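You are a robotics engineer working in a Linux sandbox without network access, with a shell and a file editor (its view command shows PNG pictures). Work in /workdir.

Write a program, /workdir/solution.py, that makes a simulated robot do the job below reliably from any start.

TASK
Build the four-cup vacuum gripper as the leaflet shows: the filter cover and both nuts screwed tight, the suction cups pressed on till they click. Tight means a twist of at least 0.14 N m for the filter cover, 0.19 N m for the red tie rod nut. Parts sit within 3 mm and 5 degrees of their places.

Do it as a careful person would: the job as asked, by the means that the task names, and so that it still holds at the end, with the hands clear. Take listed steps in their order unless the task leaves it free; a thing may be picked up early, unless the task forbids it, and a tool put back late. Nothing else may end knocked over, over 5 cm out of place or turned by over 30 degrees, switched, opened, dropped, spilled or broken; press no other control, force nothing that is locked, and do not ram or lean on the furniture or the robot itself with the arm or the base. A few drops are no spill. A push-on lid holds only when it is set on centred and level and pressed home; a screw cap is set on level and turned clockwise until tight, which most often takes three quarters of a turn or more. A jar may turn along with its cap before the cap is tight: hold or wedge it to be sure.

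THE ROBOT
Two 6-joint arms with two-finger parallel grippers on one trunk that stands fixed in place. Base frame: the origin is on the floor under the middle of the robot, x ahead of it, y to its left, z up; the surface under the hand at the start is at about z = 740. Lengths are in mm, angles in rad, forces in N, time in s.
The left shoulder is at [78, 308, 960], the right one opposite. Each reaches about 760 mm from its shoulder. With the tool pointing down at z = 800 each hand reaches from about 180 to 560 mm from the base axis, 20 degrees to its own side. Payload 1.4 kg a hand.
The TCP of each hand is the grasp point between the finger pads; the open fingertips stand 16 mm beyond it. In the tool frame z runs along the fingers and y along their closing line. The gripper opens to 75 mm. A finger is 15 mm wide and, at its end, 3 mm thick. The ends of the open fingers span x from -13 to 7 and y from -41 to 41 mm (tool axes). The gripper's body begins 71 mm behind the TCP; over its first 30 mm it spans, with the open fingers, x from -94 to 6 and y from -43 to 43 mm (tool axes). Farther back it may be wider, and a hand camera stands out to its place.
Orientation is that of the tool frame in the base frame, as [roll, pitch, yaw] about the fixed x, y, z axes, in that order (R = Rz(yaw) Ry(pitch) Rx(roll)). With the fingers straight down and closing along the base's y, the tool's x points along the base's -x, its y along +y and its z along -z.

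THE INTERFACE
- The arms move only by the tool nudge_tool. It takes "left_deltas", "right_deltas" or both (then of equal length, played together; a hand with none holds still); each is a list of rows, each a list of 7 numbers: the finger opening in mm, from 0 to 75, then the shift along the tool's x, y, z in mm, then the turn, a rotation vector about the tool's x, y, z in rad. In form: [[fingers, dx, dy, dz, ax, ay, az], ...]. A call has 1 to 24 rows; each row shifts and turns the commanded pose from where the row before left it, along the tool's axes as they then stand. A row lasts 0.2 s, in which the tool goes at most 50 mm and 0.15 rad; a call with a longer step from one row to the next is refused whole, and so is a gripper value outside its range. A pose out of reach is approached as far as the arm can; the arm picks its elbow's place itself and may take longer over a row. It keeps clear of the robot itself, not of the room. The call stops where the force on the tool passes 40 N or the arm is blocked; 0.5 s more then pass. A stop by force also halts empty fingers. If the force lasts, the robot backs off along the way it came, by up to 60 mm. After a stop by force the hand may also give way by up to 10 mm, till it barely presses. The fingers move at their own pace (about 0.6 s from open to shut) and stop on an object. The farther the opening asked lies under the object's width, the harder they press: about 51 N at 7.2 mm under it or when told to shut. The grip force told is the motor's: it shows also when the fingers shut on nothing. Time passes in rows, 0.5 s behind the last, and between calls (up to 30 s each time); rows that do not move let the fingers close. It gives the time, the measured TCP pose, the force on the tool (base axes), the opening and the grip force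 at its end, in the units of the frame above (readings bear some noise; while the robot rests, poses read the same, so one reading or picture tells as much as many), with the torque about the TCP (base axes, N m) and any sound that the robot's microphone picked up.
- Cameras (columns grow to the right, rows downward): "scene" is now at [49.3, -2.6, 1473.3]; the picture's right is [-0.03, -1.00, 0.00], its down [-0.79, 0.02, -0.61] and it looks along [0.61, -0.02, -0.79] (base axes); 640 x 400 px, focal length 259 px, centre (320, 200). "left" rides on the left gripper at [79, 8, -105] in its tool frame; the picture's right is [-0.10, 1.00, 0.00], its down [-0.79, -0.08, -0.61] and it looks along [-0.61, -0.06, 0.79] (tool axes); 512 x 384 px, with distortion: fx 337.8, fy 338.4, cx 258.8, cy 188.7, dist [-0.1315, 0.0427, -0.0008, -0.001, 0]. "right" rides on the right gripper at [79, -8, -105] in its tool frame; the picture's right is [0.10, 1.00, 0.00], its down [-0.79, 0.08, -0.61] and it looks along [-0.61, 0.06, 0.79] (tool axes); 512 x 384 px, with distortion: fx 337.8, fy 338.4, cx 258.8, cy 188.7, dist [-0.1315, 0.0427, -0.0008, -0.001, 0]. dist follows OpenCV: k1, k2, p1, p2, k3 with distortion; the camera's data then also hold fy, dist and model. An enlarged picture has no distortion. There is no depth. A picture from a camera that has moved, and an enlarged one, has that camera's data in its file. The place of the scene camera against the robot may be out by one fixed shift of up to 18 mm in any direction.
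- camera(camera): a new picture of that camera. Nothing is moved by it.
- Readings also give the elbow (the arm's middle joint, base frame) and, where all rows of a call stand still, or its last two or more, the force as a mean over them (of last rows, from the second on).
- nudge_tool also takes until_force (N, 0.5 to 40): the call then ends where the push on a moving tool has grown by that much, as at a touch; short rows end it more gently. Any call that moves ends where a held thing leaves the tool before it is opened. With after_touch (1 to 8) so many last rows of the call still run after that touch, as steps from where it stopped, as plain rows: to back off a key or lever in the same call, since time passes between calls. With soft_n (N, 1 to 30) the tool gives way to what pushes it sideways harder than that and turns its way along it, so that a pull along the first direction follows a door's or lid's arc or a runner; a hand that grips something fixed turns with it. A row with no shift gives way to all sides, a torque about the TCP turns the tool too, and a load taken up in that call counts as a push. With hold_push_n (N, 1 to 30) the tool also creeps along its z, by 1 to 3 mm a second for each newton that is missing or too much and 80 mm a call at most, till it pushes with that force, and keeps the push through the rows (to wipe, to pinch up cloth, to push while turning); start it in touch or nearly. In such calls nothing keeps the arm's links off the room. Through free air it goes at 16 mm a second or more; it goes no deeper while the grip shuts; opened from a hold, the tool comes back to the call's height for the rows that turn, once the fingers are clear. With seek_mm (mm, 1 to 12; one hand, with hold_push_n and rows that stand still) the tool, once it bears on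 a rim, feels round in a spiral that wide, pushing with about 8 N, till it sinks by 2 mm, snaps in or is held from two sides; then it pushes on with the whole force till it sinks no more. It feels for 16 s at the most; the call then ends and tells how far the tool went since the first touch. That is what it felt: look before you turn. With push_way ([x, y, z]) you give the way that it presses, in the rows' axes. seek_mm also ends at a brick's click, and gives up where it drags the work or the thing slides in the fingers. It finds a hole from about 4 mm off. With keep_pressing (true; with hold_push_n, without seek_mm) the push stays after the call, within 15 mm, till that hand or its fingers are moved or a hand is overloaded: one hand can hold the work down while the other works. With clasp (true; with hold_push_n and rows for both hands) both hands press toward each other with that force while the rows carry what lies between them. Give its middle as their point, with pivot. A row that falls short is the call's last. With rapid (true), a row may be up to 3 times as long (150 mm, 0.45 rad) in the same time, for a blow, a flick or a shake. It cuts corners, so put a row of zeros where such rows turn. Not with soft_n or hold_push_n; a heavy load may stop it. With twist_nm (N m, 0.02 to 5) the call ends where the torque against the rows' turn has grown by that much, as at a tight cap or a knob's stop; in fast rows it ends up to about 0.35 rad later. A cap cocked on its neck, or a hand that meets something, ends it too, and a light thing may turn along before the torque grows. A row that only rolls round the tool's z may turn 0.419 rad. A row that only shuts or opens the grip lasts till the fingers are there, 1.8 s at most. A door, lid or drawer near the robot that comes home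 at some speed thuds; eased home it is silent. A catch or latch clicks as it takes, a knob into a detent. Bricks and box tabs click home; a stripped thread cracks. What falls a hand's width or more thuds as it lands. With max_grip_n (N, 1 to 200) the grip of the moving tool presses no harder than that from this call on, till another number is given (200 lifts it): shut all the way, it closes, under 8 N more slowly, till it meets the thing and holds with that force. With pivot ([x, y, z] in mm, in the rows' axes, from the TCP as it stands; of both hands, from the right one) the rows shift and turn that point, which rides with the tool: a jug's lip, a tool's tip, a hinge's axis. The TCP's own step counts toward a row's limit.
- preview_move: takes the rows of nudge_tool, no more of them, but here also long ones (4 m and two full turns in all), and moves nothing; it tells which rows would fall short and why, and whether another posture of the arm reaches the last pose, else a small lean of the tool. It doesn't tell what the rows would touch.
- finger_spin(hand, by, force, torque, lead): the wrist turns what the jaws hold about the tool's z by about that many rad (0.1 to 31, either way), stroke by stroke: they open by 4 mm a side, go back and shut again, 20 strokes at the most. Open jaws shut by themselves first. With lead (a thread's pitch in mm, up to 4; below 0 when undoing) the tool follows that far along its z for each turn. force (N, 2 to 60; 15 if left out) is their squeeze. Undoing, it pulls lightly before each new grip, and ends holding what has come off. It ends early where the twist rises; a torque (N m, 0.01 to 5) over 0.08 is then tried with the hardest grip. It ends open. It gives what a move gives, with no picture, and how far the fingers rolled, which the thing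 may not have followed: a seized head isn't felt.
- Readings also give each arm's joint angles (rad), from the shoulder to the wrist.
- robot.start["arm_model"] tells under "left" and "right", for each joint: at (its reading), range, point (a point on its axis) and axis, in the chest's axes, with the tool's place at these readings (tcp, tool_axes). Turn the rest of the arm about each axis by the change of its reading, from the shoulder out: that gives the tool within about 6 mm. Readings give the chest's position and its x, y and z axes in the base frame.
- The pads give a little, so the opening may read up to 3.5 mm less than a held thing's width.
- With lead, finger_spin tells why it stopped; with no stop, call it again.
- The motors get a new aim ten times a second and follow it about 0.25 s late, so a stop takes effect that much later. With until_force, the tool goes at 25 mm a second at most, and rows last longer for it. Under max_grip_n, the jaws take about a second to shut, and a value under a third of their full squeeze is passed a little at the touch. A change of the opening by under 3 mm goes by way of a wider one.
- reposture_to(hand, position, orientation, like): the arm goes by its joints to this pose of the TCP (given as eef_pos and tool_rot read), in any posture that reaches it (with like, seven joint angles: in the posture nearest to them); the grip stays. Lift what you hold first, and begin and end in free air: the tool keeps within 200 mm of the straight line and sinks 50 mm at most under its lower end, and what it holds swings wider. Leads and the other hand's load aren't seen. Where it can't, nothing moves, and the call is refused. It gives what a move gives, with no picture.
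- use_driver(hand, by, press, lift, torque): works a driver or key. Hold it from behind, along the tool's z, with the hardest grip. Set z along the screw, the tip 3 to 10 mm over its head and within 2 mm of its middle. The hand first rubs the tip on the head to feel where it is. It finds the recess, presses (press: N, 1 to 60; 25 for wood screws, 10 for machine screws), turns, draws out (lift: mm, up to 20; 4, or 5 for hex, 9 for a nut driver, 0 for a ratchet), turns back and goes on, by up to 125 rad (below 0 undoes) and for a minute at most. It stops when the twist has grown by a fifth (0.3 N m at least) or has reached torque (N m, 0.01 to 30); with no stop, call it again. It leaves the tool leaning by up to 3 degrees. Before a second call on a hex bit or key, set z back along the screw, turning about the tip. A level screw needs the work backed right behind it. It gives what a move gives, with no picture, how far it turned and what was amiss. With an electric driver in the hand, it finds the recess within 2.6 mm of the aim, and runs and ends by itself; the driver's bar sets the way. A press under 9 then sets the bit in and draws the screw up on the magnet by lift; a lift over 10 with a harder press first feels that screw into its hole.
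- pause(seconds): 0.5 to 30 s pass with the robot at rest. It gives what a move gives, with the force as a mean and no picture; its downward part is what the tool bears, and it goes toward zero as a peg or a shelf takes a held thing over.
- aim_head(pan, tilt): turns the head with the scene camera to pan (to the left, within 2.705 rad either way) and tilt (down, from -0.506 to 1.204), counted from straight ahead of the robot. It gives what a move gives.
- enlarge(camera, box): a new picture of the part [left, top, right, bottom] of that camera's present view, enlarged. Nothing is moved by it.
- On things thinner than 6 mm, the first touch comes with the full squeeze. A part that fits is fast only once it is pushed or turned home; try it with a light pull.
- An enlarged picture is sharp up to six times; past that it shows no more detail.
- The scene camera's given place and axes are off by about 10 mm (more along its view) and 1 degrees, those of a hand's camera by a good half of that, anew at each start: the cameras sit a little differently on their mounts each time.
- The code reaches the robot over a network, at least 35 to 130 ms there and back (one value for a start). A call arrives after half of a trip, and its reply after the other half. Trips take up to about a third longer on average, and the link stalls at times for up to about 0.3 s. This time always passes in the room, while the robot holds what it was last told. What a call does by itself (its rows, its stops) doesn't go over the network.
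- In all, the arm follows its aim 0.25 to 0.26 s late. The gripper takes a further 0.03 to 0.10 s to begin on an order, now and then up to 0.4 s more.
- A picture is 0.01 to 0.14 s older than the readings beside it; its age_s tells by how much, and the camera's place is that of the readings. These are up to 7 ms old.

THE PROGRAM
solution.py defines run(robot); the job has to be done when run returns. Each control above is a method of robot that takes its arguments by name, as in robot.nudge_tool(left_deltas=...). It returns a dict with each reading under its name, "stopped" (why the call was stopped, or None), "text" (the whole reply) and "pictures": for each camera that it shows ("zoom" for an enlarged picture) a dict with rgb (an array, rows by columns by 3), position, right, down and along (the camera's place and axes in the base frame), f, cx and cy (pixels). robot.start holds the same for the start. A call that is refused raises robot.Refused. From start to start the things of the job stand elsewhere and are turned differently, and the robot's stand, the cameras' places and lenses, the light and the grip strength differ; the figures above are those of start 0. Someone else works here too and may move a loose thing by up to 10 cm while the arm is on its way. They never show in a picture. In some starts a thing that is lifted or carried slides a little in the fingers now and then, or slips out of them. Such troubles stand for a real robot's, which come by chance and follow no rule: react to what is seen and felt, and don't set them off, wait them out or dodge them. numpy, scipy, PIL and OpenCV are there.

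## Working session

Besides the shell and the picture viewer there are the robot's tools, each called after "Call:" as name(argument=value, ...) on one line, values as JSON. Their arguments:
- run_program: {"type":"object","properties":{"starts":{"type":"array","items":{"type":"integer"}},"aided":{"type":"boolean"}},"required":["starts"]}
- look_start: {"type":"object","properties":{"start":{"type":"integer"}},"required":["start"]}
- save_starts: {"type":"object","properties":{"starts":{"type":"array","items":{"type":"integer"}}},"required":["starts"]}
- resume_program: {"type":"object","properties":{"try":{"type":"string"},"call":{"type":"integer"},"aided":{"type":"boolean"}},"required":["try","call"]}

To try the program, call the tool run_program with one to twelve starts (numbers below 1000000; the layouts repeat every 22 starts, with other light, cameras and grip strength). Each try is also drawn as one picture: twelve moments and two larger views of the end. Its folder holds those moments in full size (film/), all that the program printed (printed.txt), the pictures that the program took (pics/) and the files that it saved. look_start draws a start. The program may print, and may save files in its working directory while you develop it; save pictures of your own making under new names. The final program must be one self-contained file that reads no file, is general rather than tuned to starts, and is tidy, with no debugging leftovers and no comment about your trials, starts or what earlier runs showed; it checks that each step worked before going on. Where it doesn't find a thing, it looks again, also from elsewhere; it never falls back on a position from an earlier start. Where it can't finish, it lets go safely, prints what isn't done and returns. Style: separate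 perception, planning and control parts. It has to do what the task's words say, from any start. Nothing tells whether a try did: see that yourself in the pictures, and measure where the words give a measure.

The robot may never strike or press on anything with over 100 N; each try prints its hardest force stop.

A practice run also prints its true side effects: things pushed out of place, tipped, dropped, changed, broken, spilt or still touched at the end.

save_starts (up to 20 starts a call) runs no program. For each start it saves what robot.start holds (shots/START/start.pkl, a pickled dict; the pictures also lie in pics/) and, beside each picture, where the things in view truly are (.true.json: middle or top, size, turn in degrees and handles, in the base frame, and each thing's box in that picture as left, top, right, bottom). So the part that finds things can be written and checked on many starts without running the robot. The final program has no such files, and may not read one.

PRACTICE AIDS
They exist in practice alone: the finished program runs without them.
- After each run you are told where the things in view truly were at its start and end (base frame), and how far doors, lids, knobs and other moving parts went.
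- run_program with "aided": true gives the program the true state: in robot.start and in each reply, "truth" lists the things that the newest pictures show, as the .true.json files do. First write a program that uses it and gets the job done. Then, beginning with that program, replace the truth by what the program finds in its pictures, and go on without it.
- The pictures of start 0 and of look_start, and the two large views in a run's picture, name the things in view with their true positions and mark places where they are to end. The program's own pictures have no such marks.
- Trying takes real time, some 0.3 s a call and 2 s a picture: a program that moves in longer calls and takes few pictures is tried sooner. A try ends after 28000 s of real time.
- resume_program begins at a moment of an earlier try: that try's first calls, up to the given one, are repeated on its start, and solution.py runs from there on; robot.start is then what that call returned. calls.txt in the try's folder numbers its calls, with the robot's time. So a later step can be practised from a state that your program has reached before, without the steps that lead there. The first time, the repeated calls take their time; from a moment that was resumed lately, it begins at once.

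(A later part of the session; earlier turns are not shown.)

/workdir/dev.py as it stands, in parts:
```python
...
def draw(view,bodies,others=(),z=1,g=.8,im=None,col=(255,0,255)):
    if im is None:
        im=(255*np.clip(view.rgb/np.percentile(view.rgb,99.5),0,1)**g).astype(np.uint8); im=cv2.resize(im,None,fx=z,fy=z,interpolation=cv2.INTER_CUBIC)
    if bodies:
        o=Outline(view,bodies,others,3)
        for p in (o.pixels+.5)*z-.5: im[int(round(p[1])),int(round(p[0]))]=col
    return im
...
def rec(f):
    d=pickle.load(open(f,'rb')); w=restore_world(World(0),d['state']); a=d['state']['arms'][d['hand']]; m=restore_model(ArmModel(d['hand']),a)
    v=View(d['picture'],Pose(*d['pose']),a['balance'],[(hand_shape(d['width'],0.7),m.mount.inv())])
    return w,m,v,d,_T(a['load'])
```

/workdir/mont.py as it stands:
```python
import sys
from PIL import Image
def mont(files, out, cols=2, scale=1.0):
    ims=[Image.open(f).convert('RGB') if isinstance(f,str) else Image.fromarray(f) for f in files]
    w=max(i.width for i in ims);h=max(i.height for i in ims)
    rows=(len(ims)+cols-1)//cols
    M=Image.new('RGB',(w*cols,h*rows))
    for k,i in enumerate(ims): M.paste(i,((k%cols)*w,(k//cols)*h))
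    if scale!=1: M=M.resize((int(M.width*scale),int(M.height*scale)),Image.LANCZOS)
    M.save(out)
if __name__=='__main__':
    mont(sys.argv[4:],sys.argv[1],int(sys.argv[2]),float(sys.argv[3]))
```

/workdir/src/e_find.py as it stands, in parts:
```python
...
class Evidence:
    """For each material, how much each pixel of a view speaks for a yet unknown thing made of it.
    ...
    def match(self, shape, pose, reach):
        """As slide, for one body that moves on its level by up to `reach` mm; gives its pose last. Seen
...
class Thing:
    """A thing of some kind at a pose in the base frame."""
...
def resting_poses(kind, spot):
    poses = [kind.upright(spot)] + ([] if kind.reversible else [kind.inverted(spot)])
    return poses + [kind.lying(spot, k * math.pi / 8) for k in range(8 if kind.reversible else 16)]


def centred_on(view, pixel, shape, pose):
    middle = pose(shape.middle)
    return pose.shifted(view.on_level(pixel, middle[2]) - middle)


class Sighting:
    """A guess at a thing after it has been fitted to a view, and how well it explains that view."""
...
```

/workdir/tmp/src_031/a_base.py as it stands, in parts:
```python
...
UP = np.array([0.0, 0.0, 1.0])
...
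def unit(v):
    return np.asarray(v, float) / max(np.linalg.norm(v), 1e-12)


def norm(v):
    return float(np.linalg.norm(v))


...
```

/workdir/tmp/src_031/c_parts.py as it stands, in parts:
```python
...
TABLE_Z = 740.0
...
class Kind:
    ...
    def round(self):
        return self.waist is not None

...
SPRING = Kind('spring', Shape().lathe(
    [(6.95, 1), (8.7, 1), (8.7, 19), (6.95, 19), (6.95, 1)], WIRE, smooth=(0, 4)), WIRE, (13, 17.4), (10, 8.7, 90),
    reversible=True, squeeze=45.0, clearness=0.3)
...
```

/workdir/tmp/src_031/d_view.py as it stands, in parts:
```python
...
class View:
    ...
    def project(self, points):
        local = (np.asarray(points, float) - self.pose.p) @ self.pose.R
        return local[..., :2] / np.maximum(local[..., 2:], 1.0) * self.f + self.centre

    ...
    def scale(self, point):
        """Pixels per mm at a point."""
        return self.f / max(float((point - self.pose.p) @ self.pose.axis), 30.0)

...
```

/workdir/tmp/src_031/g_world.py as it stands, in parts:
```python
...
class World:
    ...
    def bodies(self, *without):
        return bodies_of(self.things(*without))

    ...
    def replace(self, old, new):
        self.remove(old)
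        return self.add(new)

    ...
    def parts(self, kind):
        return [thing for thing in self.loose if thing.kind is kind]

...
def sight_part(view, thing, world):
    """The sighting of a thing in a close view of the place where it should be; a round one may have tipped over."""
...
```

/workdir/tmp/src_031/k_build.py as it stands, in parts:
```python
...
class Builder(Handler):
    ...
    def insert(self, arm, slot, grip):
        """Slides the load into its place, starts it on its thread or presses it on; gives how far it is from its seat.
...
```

```bash
cd /workdir && cat src/h_plan.py
```

```text
# ======================================================================================
# Planning: room for the hand, grips, transfers and routes
# ======================================================================================

MARGINS = (2, 4, 7, 11, 16)
TIP, SHANK, BODY = range(3)
PLAIN, OFF_MIDDLE, ASKEW = range(3)
HEADROOM = vec(1.5, 3, 4)
SPARE_OPENING, ROOM_COST = (7, 11, 17), (0.6, 0.2, 0.0)
LEANS, FINE_LEANS = np.arange(-42, 73, 6) * RAD, np.arange(-42, 73, 3) * RAD
SKEWS, CANTS = np.arange(-45, 46, 15) * RAD, (0, -15, 15, -22, 22)
DIRECTIONS = np.arange(24) * 15 * RAD
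SLANT_STEP, LONGEST_RUN = 3 * RAD, 10
HOLE_TOP = {CARRIER: 17.5, KEEPER: 8.0}
EASY_SLANT = {FLANGE: math.inf, SPRING: 22 * RAD}
SITE_AREA = np.array([(x * sx, y * sy, 0.6) for x, y in ((165, 50), (50, 80)) for sx in (1, -1) for sy in (1, -1)])
DETOURS = [(290, 100, 0.3), (330, 20, 0.3), (250, 190, 0.3), (400, 150, 0.7)]
TRUNK_FRONT, TRUNK_SIDE, TRUNK_TOP = 175.0, 450.0, 860.0
TRAVEL_FLOOR, NO_LOAD = TABLE_Z + 68, np.zeros((0, 3))
HAND_BOXES = [((-96, -46, -101), (8, 46, -54)), ((-74, -30, -235), (-14, 30, -101)),
              ((-14, -12, -124), (80, 12, -112)), ((73, -22, -132), (92, 22, -103)), ((92, -22, -132), (102, 22, -122))]


@functools.lru_cache(maxsize=None)
def body_cloud(spacing):
    return np.concatenate([box_surface(low, high, spacing) for low, high in HAND_BOXES])


@functools.lru_cache(maxsize=None)
def hand_cloud(opening):
    """Points on the hand in the tool frame, and for each whether it belongs to a TIP, a SHANK or the BODY.
    The hollow far edge of a finger counts as filled."""
    fingers = []
    for side in (-1, 1):
        sections = np.array(finger_sections(opening, side)[:3])
        sections[:, 2:, 0] = np.interp(sections[:, 2:, 2], (-48, FINGER[0][0]), (FINGER[-1][2], FINGER[0][2]))
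        for a, b, count, across in ((*sections[:2], 7, 5), (*sections[1:], 5, 9)):
            for near_inner, near_outer, far_outer, far_inner in np.linspace(a, b, count):
                fingers += [np.linspace(near_inner, far_inner, across), np.linspace(near_outer, far_outer, across)]
    fingers, body = np.concatenate(fingers), body_cloud(14)
    return np.r_[fingers, body], np.r_[np.where(fingers[:, 2] > -1, TIP, SHANK), np.full(len(body), BODY)]


def motor_cloud(hand, R, p, q):
    """For a stack of tool poses, points on the underside of the motor that stands out from the wrist."""
    swing, pitch = -SIDE[hand] * q[:, 0], q[:, 1:4].sum(1) - math.pi
    along = np.c_[np.cos(swing) * np.cos(pitch), np.sin(swing) * np.cos(pitch), -np.sin(pitch)]
    middles = (R @ (-TOOL_OFFSET, 0, -TOOL_LENGTH) + p)[:, None] + vec(40, 75)[:, None] * along[:, None]
    shell = np.array([(0, 0, -34)] + [27 * heading(a) - 22 * UP for a in DIRECTIONS[::4]])
    return (middles[:, :, None] + shell).reshape(len(q), -1, 3)


def clears_trunk(hand, q):
    """For a stack of joint readings, whether the robot would let its hand go there; it keeps it well off its own body."""
    R, p = tool_poses(hand, q)
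    points = hand_cloud(75)[0] @ R.transpose(0, 2, 1) + p[:, None]
    return ~np.all(np.abs(points) < (TRUNK_FRONT, TRUNK_SIDE, TRUNK_TOP), axis=-1).any(1)


class Relief:
    """The height of all that stands around, as seen from above, widened by each of the margins."""

    LOW, CELLS = vec(-400, -950), (1300, 1900)

    def __init__(self, things, pieces=()):
        pieces = list(pieces) + [thing.pose(piece) for thing in things for piece in thing.shape.pieces]
        self.layers = np.zeros((len(MARGINS), *self.CELLS), np.int16)
        for piece in sorted(pieces, key=lambda corners: corners[:, 2].max()):
            hull = cv2.convexHull(np.round(16 * (piece[:, :2] - self.LOW)[:, ::-1]).astype(np.int32))
            height = round(10 * (piece[:, 2].max() - TABLE_Z))
            for layer, margin in zip(self.layers, MARGINS):
                cv2.fillConvexPoly(layer, hull, height, shift=4)
                cv2.polylines(layer, [hull], True, height, 2 * margin - 1, shift=4)

    def above(self, points, layer):
        """How high points are over what stands under them."""
        cells = np.clip(points[..., :2] - self.LOW + 0.5, 0, np.subtract(self.CELLS, 1)).astype(int)
        return points[..., 2] - TABLE_Z - self.layers[layer, cells[..., 0], cells[..., 1]] / 10

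    def clearance(self, hand, R, p, q, opening, room):
        """For a stack of tool poses, by how much the hand could sink with margins to spare; room is 0, 1 or 2."""
        points, level = hand_cloud(round(opening))
        hand_gap = self.above(points @ R.transpose(0, 2, 1) + p[:, None], level + room) - HEADROOM[level]
        return np.minimum(hand_gap.min(1), self.above(motor_cloud(hand, R, p, q), -1).min(1) - HEADROOM[BODY])


@functools.lru_cache(maxsize=None)
def own_relief(kind):
    thing = Thing(kind, Pose(None, (500, 0, TABLE_Z)))
    return thing.pose, Relief([thing])


def clears_itself(thing, R, p):
    """For a stack of tool poses, whether the body of the hand stays off the long thing that it holds."""
    pose, relief = own_relief(thing.kind)
    return relief.above((pose * thing.pose.inv())(body_cloud(9) @ R.transpose(0, 2, 1) + p[:, None]), 1).min(1) > 1


class Grip:
    """A tool pose at which a hand can take or leave a resting thing. Grips of the same channel whose slants
    are equal hold the thing in the same way; the slant is the angle between the fingers and its axis. An arm is shaky
    where its elbow is nearly straight."""

    def __init__(self, thing, hand, hold, pose, opening, cost, shakiness):
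        self.thing, self.hand, self.channel, self.pose, self.opening = thing, hand, (hand, hold.channel), pose, opening
        self.cost, self.shakiness = cost + 0.8 * shakiness, shakiness
        self.slant = slant_of(pose.R.T @ thing.pose.axis)
        self.place = hold.place or thing.kind.grip_place(self.slant)


def slant_of(axis_in_tool):
    return math.atan2(-axis_in_tool[0], -axis_in_tool[2])


class Hold:
    """A way to hold a resting thing with the tool upright: the x of the fingers on the thing, their direction, the skew
    and the cant by which they turn and tilt the thing as they close, and the place that they grip if it is a shallow one."""

    def __init__(self, channel, x, direction, skew=0.0, place=None, cant=0.0):
        self.channel, self.x, self.place = channel, x, place
        self.R, self.off_square = rot_z(direction + skew) @ rot_x(cant), abs(skew) + abs(cant)

    def cost(self, lean):
        shallow = 0.3 + 8 * lean ** 2 if self.place else 0.0
        return min((self.x / 30) ** 2, abs(self.x) / 40) + 2 * self.off_square + 0.5 * lean ** 2 + shallow


def holds_of(thing, daring):
    """The ways to hold a resting thing: PLAIN ones, those OFF_MIDDLE too, or even ASKEW."""
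    def across(offsets):
        return [Hold(offset, sense * offset, thing.pose.yaw + (1 - sense) * math.pi / 2) for offset in offsets for sense in (1, -1)]

    if thing.kind is FLANGE:
        return across(range(-20, 21, 10)) + [Hold(f'neck {k % 12}', 0, thing.pose.yaw + turn, place=FLANGE_NECK)
                                                    for k, turn in enumerate(DIRECTIONS) if abs(math.sin(turn)) > 0.4]
    if not thing.kind.round:
        return across(range(-60, 61, 20) if daring else (-20, 0, 20))
    if thing.lying:
        return [Hold(0, 0, azimuth(thing.pose.axis) + turn, skew) for turn in (0, math.pi) for skew in (SKEWS if daring == ASKEW else [0.0])]
    if daring != ASKEW:
        return [Hold(0, 0, direction) for direction in DIRECTIONS]
    return [Hold(0, 0, direction * RAD, cant=cant * RAD) for cant in CANTS for direction in range(0, 360, 10 if cant else 5)]


def other_way_round(thing):
    return thing.at(thing.pose * Pose(rot_y(math.pi), thing.kind.height * UP))


class Drag:
    """A level stroke of the shut fingers, set into an end hole of a bar or on top of a round part, and the stages by which that trails them."""

    def __init__(self, thing, end, stroke):
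        self.end, self.stroke, self.stages = end, stroke, [thing]
        for step in [stroke / 8] * 8:
            pose = self.stages[-1].pose
            head, tail = pose((end, 0, 0)), pose((-0.6 * end, 0, 0))
            turn = azimuth(head + step - tail) - azimuth(head - tail) if end else 0.0
            self.stages.append(thing.at(pose.turned_about(rot_z(turn), head).shifted(step)))

    def point_on(self, thing):
        return vec(*thing.middle[:2], thing.top) if thing.kind.round else thing.pose((self.end, 0, HOLE_TOP[thing.kind]))


class Planner:
    """Answers questions of reach and room for the table as it stands. Only the hands that have been calibrated do any work."""

    def __init__(self, world, models, things):
        wall = world.table.frame(list(itertools.product((-1200, 1200), (-world.table.half - 5, -2000), (1000,))))
        trunk = np.array(list(itertools.product((-60, 150), (-420, 420), (905,))))
        kept_free = [] if world.site is None else [world.site(SITE_AREA)]
        self.world, self.models, self.things = world, models, things
        self.hands = [hand for hand, model in models.items() if model.sightings]
        self.relief = Relief(things, [wall, trunk] + kept_free)

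    def without(self, *things):
        left = [thing for thing in self.things if thing not in things]
        return self if len(left) == len(self.things) else Planner(self.world, self.models, left)

    def grips(self, thing, most_rise, lift=60.0, leans=LEANS, daring=PLAIN):
        """All grips on a resting thing from which the hand can rise by `lift`. It may have to stay higher
        than it should, by `most_rise` at the most."""
        tilt = np.eye(3) if thing.kind.round else turn_onto(UP, thing.pose.axis)
        holds = holds_of(thing, daring)
        leaning = np.array([tool_axes(0, lean) for lean in leans])
        R = np.concatenate([tilt @ hold.R @ leaning for hold in holds])
        holds, awkward = zip(*[(hold, hold.cost(lean)) for hold in holds for lean in leans])
        x, skews, heights, widths = np.transpose([(hold.x, hold.off_square, *(hold.place or thing.kind.grip_place(slant_of(axis))))
                                                  for hold, axis in zip(holds, thing.pose.axis @ R)])
        widths = np.round(widths / np.cos(skews) + 20 * np.tan(skews), 1)
        p = thing.pose(np.c_[x, 0 * x, heights]) - R @ PAD
        found = []
        for hand in self.hands:
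            q, lifted = (self.models[hand].rough_joints(R, p + height * UP) for height in (0, lift))
            slack = np.minimum(joint_slack(q), joint_slack(lifted))
            for width in set(widths):
                near = np.flatnonzero((slack > (0.02 if daring == ASKEW else 0.07)) & (widths == width))
                if len(near):
                    near = near[clears_trunk(hand, q[near]) & (thing.kind.round or clears_itself(thing, R[near], p[near]))]
                if not len(near):
                    continue
                openings = np.minimum(width + np.array(SPARE_OPENING), 75)
                rises = np.array([np.maximum(0, -self.relief.clearance(hand, R[near], p[near], q[near], opening, room))
                                  for room, opening in enumerate(openings)])
                costs = np.where(rises <= most_rise, np.array(ROOM_COST)[:, None] + 0.3 * rises / most_rise, np.inf)
                for k, room, cost, rise in zip(near, costs.argmin(0), costs.min(0), rises.T):
                    if np.isfinite(cost):
                        cost += awkward[k] + 0.5 * ramp(slack[k], 0.4, 0.05) + self.bad_luck(hand, R[k], p[k])
                        found.append(Grip(thing, hand, holds[k], Pose(R[k], p[k] + rise[room] * UP), openings[room], cost, ramp(q[k, 2], 1.0, 0.5)))
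        return found

    def bad_luck(self, hand, R, p):
        """The extra cost of a grip that is like those with which a step has failed."""
        return 0.8 * sum(grip.hand == hand and norm(grip.pose.p - p) < 25 and np.trace(grip.pose.R.T @ R) > 2.85
                         for grip in self.world.failed_grips)

    def rise(self, hand, pose, opening):
        """How much higher than at this pose the hand has to stay."""
        q, lifted = (self.models[hand].joints(pose.shifted(height * UP)) for height in (0, 45))
        if min(joint_slack(q), joint_slack(lifted)) < -0.05 or not clears_trunk(hand, q[None])[0]:
            return math.inf
        return max(0.0, -self.relief.clearance(hand, pose.R[None], pose.p[None], q[None], opening, 0)[0])

    def turning_range(self, thing, hand):
        """An unbroken run of upright grips on a seated screw part, in clockwise order."""
        grips = {round(azimuth(-grip.pose.R[:, 0]) / DIRECTIONS[1]) % len(DIRECTIONS): grip
                 for grip in self.grips(thing, 2.0, 40.0, [0.0]) if grip.hand == hand}
        runs = [list(itertools.takewhile(bool, (grips.get((first - k) % len(DIRECTIONS)) for k in range(len(DIRECTIONS)))))
                for first in grips]
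        run = max(runs, key=len, default=[])
        return run[max(0, len(run) - LONGEST_RUN) // 2:][:LONGEST_RUN]

    def free_turn(self, grip):
        """How far a hand can turn clockwise from an upright grip."""
        def is_free(angle):
            return self.rise(grip.hand, grip.pose.turned_about(rot_z(-angle), grip.thing.pose.p), grip.opening) < 4

        return max(itertools.takewhile(is_free, DIRECTIONS[3:LONGEST_RUN]), default=DIRECTIONS[2])

    def seating_goals(self, seated, depth=0.0):
        """The grips with which a part can be put in its place, each with its cost and its tolerated tilt."""
        if seated.kind.torque:
            runs = [self.turning_range(seated, hand) for hand in self.hands]
            return [(run[0], 4 / (len(run) - 1), SLANT_STEP) for run in runs if len(run) >= 4]
        return [(grip, grip.cost + grip.shakiness + (grip.slant / EASY_SLANT.get(seated.kind, 30 * RAD)) ** 2, SLANT_STEP)
                for grip in self.grips(seated, seated.kind.free_fall, depth + 45)]

    def resting_goals(self, kind):
        """As seating_goals, for putting a part down anywhere out of the way."""
        return [(grip, grip.cost + stopover_cost(stop), tolerated_tilt(stop))
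                for stop in self.stopovers(kind) for grip in self.grips(stop, kind.grip_play, daring=OFF_MIDDLE)]

    def free_spots(self, radius):
        """Spots on the bare table, well apart and within easy reach, that have the most room around them."""
        x, y = np.mgrid[0:Relief.CELLS[0]:5, 0:Relief.CELLS[1]:5]
        ground = np.dstack([x + Relief.LOW[0], y + Relief.LOW[1], np.full(x.shape, TABLE_Z)])
        room = 5 * cv2.distanceTransform((self.relief.layers[0, ::5, ::5] == 0).astype(np.uint8), cv2.DIST_L2, 5)
        worth = np.where(self.world.table.holds(ground, radius + 25) & (room > radius + 8), np.minimum(room, 110), -np.inf)
        reach = {hand: reach_of(hand, ground) for hand in self.hands}
        spots = []
        for hands in [list(reach)] * 3 + [[hand] for hand in reach] * 2:
            score = worth - sum(np.maximum(0, np.abs(reach[hand] - 350) - 80) for hand in hands)
            if np.isfinite(score.max()):
                spots.append(ground[np.unravel_index(score.argmax(), score.shape)])
                worth[np.linalg.norm(ground - spots[-1], axis=-1) < 70] = -np.inf
        return spots

    def stopovers(self, kind):
        """The places and poses in which a part might be set down for a new grip."""
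        if kind.round:
            return [Thing(kind, pose) for spot in self.free_spots(kind.height / 2 + 10)
                    for pose in [kind.upright(spot)] + [kind.lying(spot, yaw) for yaw in DIRECTIONS[::2]]]
        spots = [sorted(self.world.table.grid(35), key=lambda spot: abs(reach_of(hand, spot) - 350)) for hand in self.hands]
        return [thing for yaw in DIRECTIONS[:12] for ranked in spots for thing in itertools.islice(
            filter(self.has_room, (Thing(kind, kind.upright(spot, yaw)) for spot in ranked[:250])), 1)]

    def has_room(self, thing):
        """Whether a long thing would rest on the bare table with some room around it."""
        points = thing.pose(footprint(thing.kind))
        return self.world.table.holds(points, 8).all() and self.relief.above(points, 3).min() > -0.5

    def taking_grips(self, thing, daring=PLAIN):
        ways = [thing, other_way_round(thing)] if thing.lying and thing.kind.reversible else [thing]
        play, leans = (thing.kind.grip_play + 1.5, FINE_LEANS) if daring else (thing.kind.grip_play, LEANS)
        planner = self.without(thing)
        return [grip for way in ways for grip in planner.grips(way, play, 60.0, leans, daring)]

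    def grip_like(self, grip, thing):
        """The grip on a thing that has been seen anew that comes closest to an earlier one, or None."""
        for daring in (PLAIN, ASKEW):
            alike = [(norm(other.pose.twist_to(grip.pose)[3:]) + 0.1 * other.cost, other) for other in self.taking_grips(thing, daring)
                     if other.channel == grip.channel and abs(wrap(other.slant - grip.slant)) < 4 * RAD
                     and norm(other.pose.twist_to(grip.pose)[3:]) < 0.3]
            if alike:
                return min(alike, key=lambda pair: pair[0])[1]
        return None

    def leaving_pose(self, load, grip):
        """The tool pose that sets a load down like the thing of a grip, and how much higher the hand has to stay."""
        righting = rotvec(turn_onto((grip.pose * load.pose).axis, grip.thing.pose.axis))
        ground = grip.thing.pose(load.shape.extremes)[:, 2].min()
        for share in (1.0, 0.6, 0.3, 0.0):
            pose = Pose(rot(share * righting) @ grip.pose.R, grip.pose.p)
            rest = load.at(pose * load.pose)
            pose = pose.shifted((grip.thing.middle - rest.middle) * (1, 1, 0) + (ground - rest.pose(load.shape.extremes)[:, 2].min()) * UP)
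            rise = self.rise(grip.hand, pose, grip.opening)
            if rise < 2.0:
                break
        return (pose, rise) if rise < 15 else (grip.pose, 3.0)

    def hindrance(self, things):
        """A part that can be set aside and stands close to one of the things; best one whose removal frees it."""
        world, pairs = self.world, []
        for thing, other in itertools.product(things, world.loose):
            gap = cdist(outline_of(thing)[:, :2], outline_of(other)[:, :2]).min()
            if other is not thing and gap < 170:
                frees = thing is not world.assembly and self.without(thing, other).taking_grips(thing, ASKEW)
                pairs.append((gap - 200 * bool(frees), other))
        for cost, other in sorted(pairs, key=lambda pair: pair[0]):
            planner = self if other.kind.round else self.without(other)
            if cost < 80 and planner.transfer([other], planner.resting_goals(other.kind)):
                return other
        return None

    def transfer(self, things, goals):
        """The first leg of the cheapest way to bring one of the things to one of the goals, by way of
        stopovers if need be: its cost, the thing, the grip that takes it and the grip that leaves it; or None."""
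        def takes(daring):
            return [(thing, grip) for thing in things for grip in self.taking_grips(thing, daring)]

        plain = takes(PLAIN)
        best = cheapest_leg(plain, goals)
        if not goals or best and best[0] < 1.3 + min(goal[1] for goal in goals):
            return best
        rests, leaves = self.resting_goals(things[0].kind), goals
        for _ in range(3):
            onward, remaining = onward_costs(leaves), collections.defaultdict(lambda: math.inf)
            for grip, _, _ in rests:
                remaining[grip.thing] = min(remaining[grip.thing], grip.cost + onward(grip)[0])
            leaves = goals + [(grip, cost + remaining[grip.thing], tilt) for grip, cost, tilt in rests]
        return cheapest_leg(plain, leaves) or cheapest_leg(takes(ASKEW), leaves)

    def drag(self, thing):
        """The first stroke of the best way, of one or two, to pull a thing within easy reach: the drag, the hand, and
        its pose at the start; or None."""
        @functools.lru_cache(maxsize=None)
        def start_of(drag):
            return min((start for hand in self.hands for start in self.drag_starts(drag, hand)), key=lambda start: start[0], default=None)

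        def cost(way):
            return max(remoteness(way[-1].stages[-1]), 520) + sum(15 + norm(drag.stroke) / 10 for drag in way)

        ways = [[first] for first in self.free_drags(thing)]
        ways += [[first, second] for first, in ways if not thing.kind.round for second in self.free_drags(first.stages[-1])]
        for way in sorted(ways, key=cost):
            if cost(way) < remoteness(thing) and all(map(start_of, way)):
                return (way[0], *start_of(way[0])[1:])
        return None

    def free_drags(self, thing):
        """The drags in which a thing trails behind the fingers, stays on the table and meets nothing."""
        def is_free(drag):
            points = np.array([outline_of(stage)[::3] for stage in drag.stages[1:]])
            return self.world.table.holds(points, 10).all() and self.relief.above(points, -1 if thing.kind.round else 0).min() > -3

        ends = [0.0] if thing.kind.round else STATIONS[2:]
        return filter(is_free, (Drag(thing, end, length * heading(direction)) for end in ends for direction in DIRECTIONS
                                for length in (70, 120, 170, 220) if end * thing.pose.R[:, 0] @ heading(direction) > -25))

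    def drag_starts(self, drag, hand):
        """The tool poses, with their cost and the hand, from which a drag can be carried out. A corner of the fingertips
        goes into a hole; on a round part they lie flat, which reaches farther."""
        rolls = (-math.pi / 2, math.pi / 2) if drag.stages[0].kind.round else (0.0,)
        directions, leans, rolls = np.transpose(list(itertools.product(DIRECTIONS, LEANS, rolls)))
        R = np.array([tool_axes(direction, lean) @ rot_z(roll) for direction, lean, roll in zip(directions, leans, rolls)])
        lowest = FINGERTIP - np.sign(R[:, 2].round(3)) * FINGERTIP_HALF
        p = drag.point_on(drag.stages[0]) - np.einsum('kij,kj->ki', R, lowest)
        fine, slack = np.arange(len(R)), np.full(len(R), math.inf)
        for share, lift in itertools.product(np.linspace(0, 1, 6), (3, 60)):
            moved = p[fine] + share * drag.stroke + lift * UP
            q = self.models[hand].rough_joints(R[fine], moved)
            slack[fine] = np.minimum(slack[fine], joint_slack(q))
            near = slack[fine] > 0.05
            if not near.any():
                return []
            fine = fine[near][clears_trunk(hand, q[near]) & (self.relief.clearance(hand, R[fine][near], moved[near], q[near], 0, 0) > 0)]
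        return [(abs(abs(leans[k]) - 0.5) + ramp(slack[k], 0.4, 0.05), hand, Pose(R[k], p[k])) for k in fine]

    def ladder(self, hand, q):
        """Readings that lift the tool step by step: straight up, then drawing it in, and at last from the shoulder alone."""
        model, rungs = self.models[hand], [q]
        pose = model.tool(q)
        inward = unit((shoulder(hand) - pose.p) * (1, 1, 0))
        for lift in range(30, 271, 30):
            tries = [model.joints(pose.shifted(lift * UP + back * inward)) for back in range(0, max(1, lift - 50), 15)]
            rungs += [q for q in tries if joint_slack(q) > 0][:1]
        while len(rungs) < 8:
            rungs.append(rungs[-1] - (0, 0.08, 0, 0, 0, 0))
        return rungs

    def is_clear(self, hand, start, end, opening, load, gap=12):
        """Whether the hand and the points of its load stay well clear on a straight line of the joints."""
        q = np.linspace(start, end, 2 + int(np.abs(end - start).max() / 0.04))
        R, p = self.models[hand].rough_tools(q)
        points = np.r_[hand_cloud(round(opening))[0], load] @ R.transpose(0, 2, 1) + p[:, None]
        points = np.concatenate([points, motor_cloud(hand, R, p, q)], axis=1)
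        return points[..., 2].min() > TRAVEL_FLOOR and self.relief.above(points, -1).min() > gap and clears_trunk(hand, q).all()

    def route(self, hand, start, end, opening, load, detour=True):
        """Corners, as joint readings, of a way up from one place, across and down to another; or None."""
        def is_clear(a, b):
            return self.is_clear(hand, a, b, opening, load)

        up, down = self.ladder(hand, start), self.ladder(hand, end)
        clear_up, clear_down = ([k for k, q in enumerate(rungs) if is_clear(q, q)] for rungs in (up, down))
        for i, j in sorted(itertools.product(clear_up, clear_down), key=sum):
            if is_clear(up[i], down[j]):
                return [up[1:i + 1], [down[j]], down[:j][::-1]]
        swings = -SIDE[hand] * vec((start[0] + end[0]) / 2, start[0], end[0])
        for swing, (reach, height, lean) in itertools.product(swings, DETOURS * detour):
            via = self.models[hand].joints(Pose(tool_axes(swing, lean), shoulder(hand) + reach * heading(swing) + height * UP))
            out = self.route(hand, start, via, opening, load, False)
            back = out and self.route(hand, via, end, opening, load, False)
            if back:
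                return out + back
        return None


def outline_of(thing):
    """Points that cover a thing as seen from above."""
    return thing.pose(np.concatenate(thing.shape.pieces) if thing.kind.round else footprint(thing.kind))


def remoteness(thing):
    """The distance of a thing from the nearer shoulder, and more for a bar that lies crosswise."""
    sights = [(thing.middle - shoulder(hand)) * (1, 1, 0) for hand in SIDE]
    return min(norm(sight) + (0 if thing.kind.round else 170 * (unit(sight) @ thing.pose.R[:, 1]) ** 2) for sight in sights)


def stopover_cost(thing):
    return 1.0 + (0.5 if thing.lying else thing.kind.topple_cost)


def tolerated_tilt(thing):
    """How far from its resting pose a part may be tilted as it is let go."""
    return 27 * RAD if thing.lying else thing.kind.steadiness


def onward_costs(leaves):
    """From (grip, cost, tolerated tilt) of the ways to leave a part, a function that gives the cost of the
    best of them, and its grip, for a part that has been taken with some grip."""
    table, turn = {}, round(2 * math.pi / SLANT_STEP)
    for grip, cost, tolerance in leaves:
        most = round(tolerance / SLANT_STEP)
        for off in range(-most, most + 1):
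            key = grip.channel, (round(grip.slant / SLANT_STEP) + off) % turn
            total = cost + 0.6 * (off / max(most, 1)) ** 2
            if total < table.get(key, (math.inf,))[0]:
                table[key] = total, grip
    return lambda grip: table.get((grip.channel, round(grip.slant / SLANT_STEP) % turn), (math.inf, None))


def cheapest_leg(takes, leaves):
    onward = onward_costs(leaves)
    legs = [(grip.cost + onward(grip)[0], thing, grip, onward(grip)[1]) for thing, grip in takes if onward(grip)[1]]
    return min(legs, key=lambda leg: leg[0], default=None)


def building_sites(world, models):
    """Poses of the flange at which the arms can screw on it, each with its cost and the loose parts that are in its way."""
    fixed, handy, sites = Planner(world, models, world.boards + [world.leaflet]), [], []
    sides = [shoulder(hand)[1] for hand in fixed.hands]
    for spot, turn in itertools.product(world.table.grid(10), np.arange(-30, 31, 10) * RAD):
        outward = azimuth(spot - (SHOULDER_X, np.clip(spot[1], min(sides), max(sides)), 0))
        pose = Pose(rot_z(outward + math.pi / 2 + turn), spot)
        reaches = np.sort([reach_of(hand, pose([(-ROD_X, 0, 0), (0, 0, 0), (ROD_X, 0, 0)])) for hand in fixed.hands], axis=0)
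        if reaches.min() > 270 and reaches[0].max() < 445:
            cost = ramp(reaches[0], 400, 445) + ramp(reaches[0], 310, 270) + np.maximum(0, reaches[-1] - 440) / 160
            handy.append((cost.sum() + abs(turn) / (60 * RAD), Thing(FLANGE, pose)))
    outlines = [outline_of(part) for part in world.loose]
    for cost, flange in itertools.islice((site for site in sorted(handy, key=lambda site: site[0]) if fixed.has_room(site[1])), 1500):
        gaps = []
        for outline in outlines:
            local = np.abs(flange.pose.inv()(outline)[:, :2])
            gaps.append(min(np.linalg.norm(np.maximum(local - (135, 24), 0), axis=1).min(), np.hypot(*local.T).min() - 45))
        cost += sum((1.5 + part.kind.topple_cost + 3 * (not part.kind.round)) if gap < 28 else 0.8 * ramp(gap, 80, 28)
                    for part, gap in zip(world.loose, gaps))
        cost += sum(ramp(world.table.frame.inv()(flange.pose((end, 0, 0)))[0], 70, 0) for end in STATIONS[2:])
        sites.append((cost, flange, [part for part, gap in zip(world.loose, gaps) if gap < 28]))
    return sites


def viewpoints(planner, hand, landmarks, count):
    """Joint readings, as unlike each other as can be, at which the hand's camera looks at one of the landmarks."""
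    model, gaze, found = planner.models[hand], unit((-0.45, 0, 0.9)), []
    for landmark, direction, lean, distance in itertools.product(landmarks, DIRECTIONS, (-0.4, -0.1, 0.2, 0.5), (280, 340)):
        R = tool_axes(direction, lean)
        pose = Pose(R, landmark - R @ (distance * gaze + model.mount.p))
        q = model.joints(pose)
        if joint_slack(q) > 0.15 and pose.p[2] > TABLE_Z + 130 and planner.is_clear(hand, q, q, 75, NO_LOAD, 40):
            found.append(q)
    found = np.array(found).reshape(-1, 6)
    weighted, chosen = found * (2, 1, 1, 1, 1.5, 0.6), []
    apart = -np.linalg.norm(weighted - weighted.mean(0), axis=1)
    for k in range(min(count, len(found))):
        chosen.append(apart.argmax())
        apart = np.linalg.norm(weighted[:, None] - weighted[chosen], axis=2).min(1)
    return found[chosen]
```

```bash
cd /workdir && cat tmp/four.py; ls runs/031_start87 | grep -E "v0(71|74|75|78).*jpg"; ./py tmp/four.py 031_87/713 031_87/751 031_87/782 031_109/655; sed -n '/^\[71[0-9] /p;/^\[72[0-9] /p' runs/031_start87/moves.txt | cut -c1-200
```

```text
import cv2,sys,numpy as np,glob
ims=[]
for a in sys.argv[1:]:
    r,c=a.split('/'); f=sorted(glob.glob(f'/workdir/runs/{r.replace("_","_start")}/v{int(c):04d}_*.jpg'))[-1]
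    im=cv2.imread(f); im=cv2.resize(im,(640,480),interpolation=cv2.INTER_AREA) if im.shape[1]<1200 else cv2.resize(im,(640,480),interpolation=cv2.INTER_AREA)
    cv2.putText(im,a,(5,20),0,.7,(0,0,255),2); ims.append(im)
n=2 if len(ims)<=4 else 3
while len(ims)%n: ims.append(0*ims[0])
im=np.vstack([np.hstack(ims[k:k+n]) for k in range(0,len(ims),n)])
cv2.imwrite('/workdir/tmp/a.png',im if n==2 else cv2.resize(im,None,fx=.8,fy=.8,interpolation=cv2.INTER_AREA))
v0710_assembly.jpg
v0710_verify.jpg
v0713_sight.jpg
v0747_scan.jpg
v0751_sight.jpg
v0782_sight.jpg
[711 1125.7] nudge l 23  p [777.3, 367.5, 809.8] F [-2.1, -0.3, 0.7] T [-0.03, 0.02, -0.01] w 49.8 0.1 
[712 1126.8] pause r 0 {'seconds': 0.5} p [349.9, -263.8, 1150.4] F [0.02, -0.05, -0.03] T [0.01, -0.01, -0.02] w 75.0 0.1 
[714 1131.0] nudge l 1 {'max_grip_n': 20.0} p [776.4, 367.3, 804.2] F [0.3, 0.11, -0.21] T [0.0, 0.02, 0.01] w 0.0 12.0 
[715 1132.9] nudge l 6  p [774.9, 364.5, 783.2] F [-1.3, 0.8, 0.0] T [0.02, 0.0, -0.01] w 0.0 11.6 
[716 1134.3] nudge l 4  p [773.7, 365.6, 778.9] F [-0.7, 0.2, -0.1] T [-0.01, -0.02, -0.04] w 0.0 11.7 
[717 1135.8] nudge l 4  p [773.1, 365.0, 767.2] F [-0.5, 0.9, 0.4] T [0.03, 0.02, -0.01] w 0.0 11.5 
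[718 1137.2] nudge l 4  p [775.4, 364.5, 764.5] F [0.2, 0.4, 2.8] T [-0.01, -0.01, 0.03] w 0.0 11.2 
[719 1141.3] nudge l 17  p [683.3, 285.2, 744.4] F [1.9, 0.6, 0.6] T [-0.05, 0.16, 0.03] w 0.0 11.6 
[720 1142.7] nudge l 4  p [684.3, 284.3, 744.7] F [-0.5, 0.1, 0.4] T [0.01, -0.01, 0.0] w 0.0 11.8 
[721 1145.0] nudge l 8  p [683.7, 283.8, 778.8] F [0.1, 0.2, -0.8] T [0.0, 0.03, -0.02] w 0.0 11.9 
[722 1150.7] nudge l 24  p [278.9, 601.1, 1143.2] F [0.7, 1.7, 2.6] T [-0.02, 0.01, -0.04] w 0.0 12.2 
[723 1152.9] nudge l 8  p [157.8, 572.8, 1153.9] F [-0.2, 0.3, 0.4] T [-0.03, 0.02, -0.01] w 0.0 12.1 
[724 1154.1] aim_h r 0 {'pan': 0.674, 'tilt': 1.0} p [349.9, -263.8, 1150.4] F [-0.1, 0.3, 0.4] T [-0.02, -0.04, 0.03] w 75.0 0.1 
[725 1158.6] nudge l 19  p [494.3, 41.5, 1045.0] F [-1.9, 0.5, -1.8] T [0.01, 0.03, -0.02] w 0.0 11.7 
```

View /workdir/tmp/a.png

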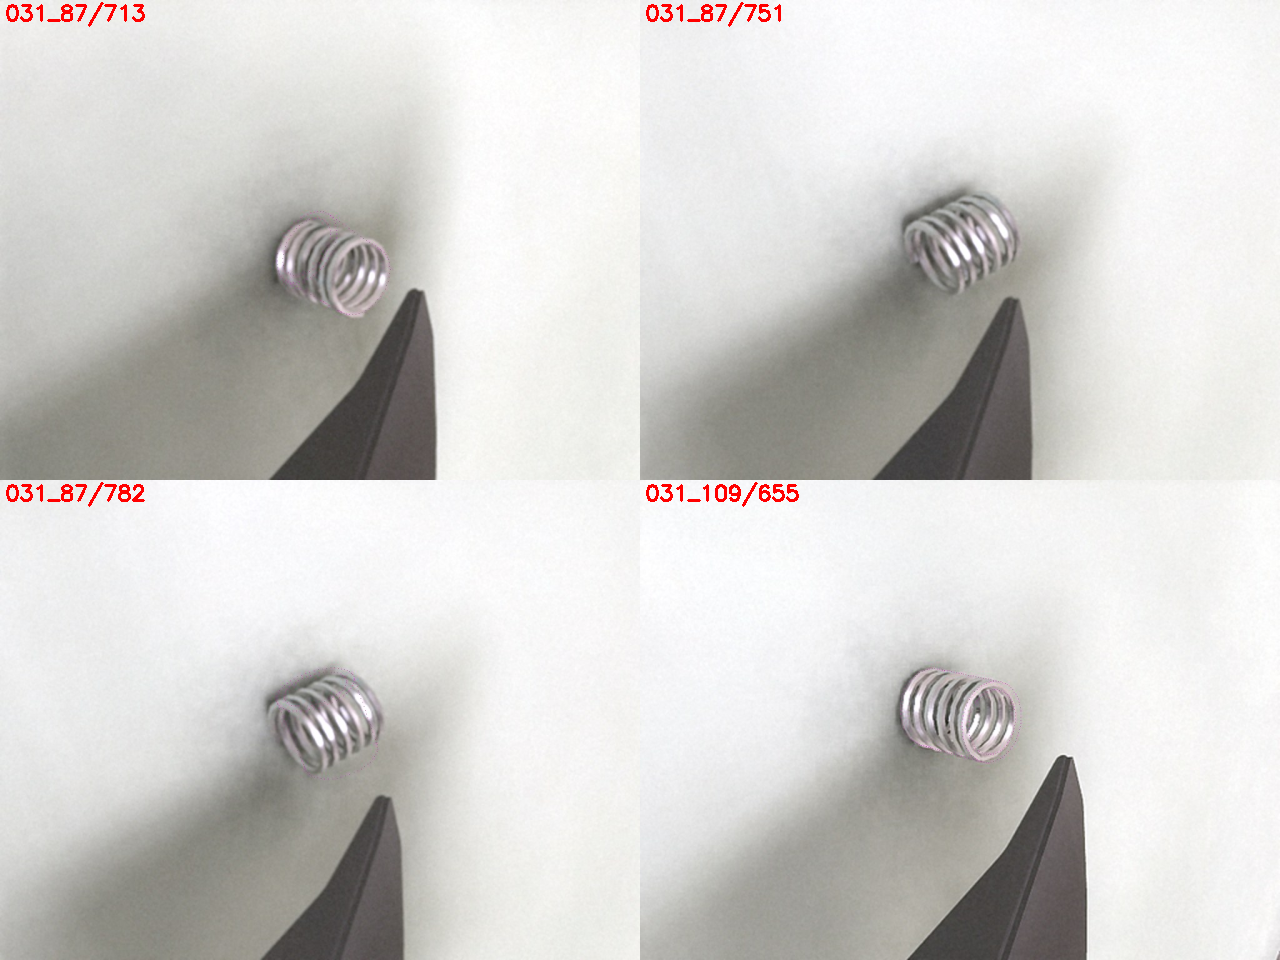

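```bash
cd /workdir && cat > tmp/x.py <<'E'
import sys; sys.path.insert(0,'/workdir')
from dev import *
ims=[]
for a in sys.argv[1:]:
    r,c=a.split('/'); w,m,v,d,_=rec(glob.glob(f'runs/{r.replace("_","_start")}/v{int(c):04d}_sight.pkl')[0])
    t=min(w.parts(SPRING),key=lambda t:norm(t.middle-v.pose.p)); print(a,t.middle,t.pose.axis,unit(t.middle-v.pose.p),v.scale(t.middle))
    s=sight_part(v,t,w); print('  got',s.thing.middle,s.thing.pose.axis,s.fit.support,s.share,s.worth)
    others=w.bodies(t); ev=Evidence(v,2 ** max(1, round(math.log2(v.scale(t.middle) / 0.9))),others); res=[]
    px=v.project(s.thing.middle if s.fit.support>0 else t.middle)
    for pose in resting_poses(SPRING,TABLE_Z*UP):
        g=Thing(SPRING,ev.match(SPRING.shape,centred_on(v,px,SPRING.shape,pose),22)[2]); m0=ev.match(*g.body,0)
        s2=Sighting(g,ev,others,1.0,(16, 8, 6, 4, 3, 2, 2)); res.append(s2); print('   ',pose.axis,np.array(m0[:2]),'->',s2.thing.middle,s2.thing.pose.axis,round(s2.fit.support,2),round(s2.share,2),round(s2.worth))
    b=max(res,key=lambda s:s.worth); im=draw(v,[b.thing.body],others,2); u,vv=(v.project(b.thing.middle)*2).astype(int); ims.append(im[max(0,vv-200):vv+200,max(0,u-200):u+200])
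cv2.imwrite('tmp/a.png',np.hstack(ims)[...,::-1])
E
./py tmp/x.py 031_87/713 031_87/751 031_87/782 031_109/692
```

```text
031_87/713 [794.9  366.27 748.73] [-0.38  0.93  0.02] [ 0.38 -0.57 -0.73] 3.537479463222495
  got [792.68 362.74 748.42] [-0.37  0.93 -0.08] 0.49097650905749657 0.37012783 357.8673198419152
    [0. 0. 1.] [383.81   0.47] -> [790.75 364.38 749.99] [0. 0. 1.] 0.57 0.46 585
    [1. 0. 0.] [160.76   0.22] -> [792.73 365.56 748.72] [0.99 0.13 0.04] 0.31 0.17 6
    [0.92 0.38 0.  ] [234.29   0.35] -> [793.46 360.19 748.52] [0.9  0.44 0.03] 0.41 0.38 220
    [0.71 0.71 0.  ] [225.85   0.31] -> [792.73 361.56 748.36] [0.85 0.53 0.04] 0.48 0.39 304
    [0.38 0.92 0.  ] [170.97   0.21] -> [791.88 362.46 748.77] [0.44 0.9  0.01] 0.33 0.17 -3
    [0. 1. 0.] [207.92   0.25] -> [790.35 363.77 748.81] [-0.  1. -0.] 0.4 0.28 179
    [-0.38  0.92  0.  ] [320.54   0.38] -> [792.68 362.72 748.41] [-0.37  0.93 -0.08] 0.49 0.37 363
    [-0.71  0.71  0.  ] [269.57   0.32] -> [792.69 364.21 748.62] [-0.69  0.72 -0.04] 0.41 0.31 217
    [-0.92  0.38  0.  ] [198.7    0.24] -> [792.54 364.95 748.54] [-0.93  0.36  0.01] 0.38 0.24 115
031_87/751 [765.63 338.14 748.7 ] [-0.37  0.93  0.  ] [ 0.58 -0.32 -0.75] 3.5278297306335826
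  got [ -9897.15  15073.01 -23126.3 ] [0. 0. 1.] 0.0 0.0 0.0
    [0. 0. 1.] [141.32   0.14] -> [761.82 340.02 750.  ] [ 0. -0.  1.] 0.36 0.17 73
    [1. 0. 0.] [131.98   0.17] -> [764.03 340.41 748.65] [ 1.    0.06 -0.03] 0.37 0.19 110
    [0.92 0.38 0.  ] [214.27   0.29] -> [763.8  339.84 748.69] [0.94 0.33 0.04] 0.5 0.28 252
    [0.71 0.71 0.  ] [175.78   0.26] -> [763.24 339.19 748.63] [0.68 0.73 0.04] 0.41 0.23 158
    [0.38 0.92 0.  ] [240.12   0.28] -> [763.35 341.42 748.8 ] [0.4  0.92 0.  ] 0.42 0.2 138
    [0. 1. 0.] [133.22   0.14] -> [763.65 338.83 748.65] [ 0.    1.   -0.02] 0.37 0.14 27
    [-0.38  0.92  0.  ] [137.46   0.14] -> [763.42 338.99 748.71] [-0.38  0.93 -0.01] 0.4 0.14 49
    [-0.71  0.71  0.  ] [94.56  0.09] -> [762.86 339.7  748.58] [-0.71  0.7  -0.02] 0.34 0.1 -24
    [-0.92  0.38  0.  ] [103.93   0.1 ] -> [762.97 338.61 748.68] [-0.93  0.38 -0.03] 0.32 0.11 -32
031_87/782 [764.79 337.87 748.73] [-0.39  0.92 -0.01] [ 0.57 -0.29 -0.77] 3.5259064080400395
  got [763.5  338.81 748.75] [-0.37  0.93  0.  ] 0.3820579203263636 0.12655878 28.736742971028136
    [0. 0. 1.] [193.08   0.19] -> [761.02 342.57 750.  ] [-0. -0.  1.] 0.4 0.15 112
    [1. 0. 0.] [154.31   0.2 ] -> [763.18 339.72 748.41] [ 1.    0.01 -0.03] 0.42 0.2 127
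    [0.92 0.38 0.  ] [201.2    0.27] -> [763.19 340.2  748.51] [0.92 0.4  0.  ] 0.53 0.28 280
    [0.71 0.71 0.  ] [158.12   0.23] -> [764.33 340.02 748.66] [0.72 0.7  0.02] 0.37 0.25 106
    [0.38 0.92 0.  ] [190.34   0.27] -> [766.37 339.93 748.73] [0.4  0.92 0.02] 0.41 0.24 130
    [0. 1. 0.] [134.02   0.17] -> [764.18 339.   748.72] [-0.   1.  -0.1] 0.42 0.16 98
    [-0.38  0.92  0.  ] [144.73   0.14] -> [761.14 338.53 748.53] [-0.36  0.93 -0.08] 0.34 0.14 23
    [-0.71  0.71  0.  ] [111.68   0.13] -> [763.85 339.32 748.66] [-0.7   0.71 -0.05] 0.31 0.14 -36
    [-0.92  0.38  0.  ] [110.72   0.13] -> [763.02 338.33 748.82] [-0.92  0.39  0.05] 0.38 0.11 10
031_109/692 [749.04 363.88 748.7 ] [-0.35  0.94  0.05] [ 0.74 -0.11 -0.66] 3.710528733891676
  got [743.28 366.94 748.78] [-0.27  0.96  0.02] 0.341602674039082 0.20501858 82.54358676932232
    [0. 0. 1.] [295.21   0.3 ] -> [744.84 369.48 750.  ] [0.   0.01 1.  ] 0.37 0.3 236
    [1. 0. 0.] [308.35   0.36] -> [746.12 368.5  748.55] [ 0.99  0.11 -0.07] 0.56 0.36 397
    [0.92 0.38 0.  ] [306.02   0.35] -> [746.17 368.38 748.38] [0.93 0.38 0.03] 0.51 0.34 344
    [0.71 0.71 0.  ] [197.85   0.23] -> [746.27 368.07 748.52] [ 0.71  0.71 -0.02] 0.38 0.22 142
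    [0.38 0.92 0.  ] [197.56   0.24] -> [746.28 367.47 748.62] [0.41 0.91 0.  ] 0.39 0.23 139
    [0. 1. 0.] [310.37   0.37] -> [744.7  368.61 748.74] [-0.06  0.99 -0.1 ] 0.49 0.37 344
    [-0.38  0.92  0.  ] [178.14   0.19] -> [744.99 367.01 748.78] [-0.34  0.94 -0.03] 0.38 0.19 114
    [-0.71  0.71  0.  ] [149.41   0.15] -> [743.79 365.84 748.64] [-0.59  0.81  0.01] 0.31 0.13 -16
    [-0.92  0.38  0.  ] [211.51   0.22] -> [746.45 367.61 748.69] [-0.92  0.39 -0.02] 0.35 0.2 82
```

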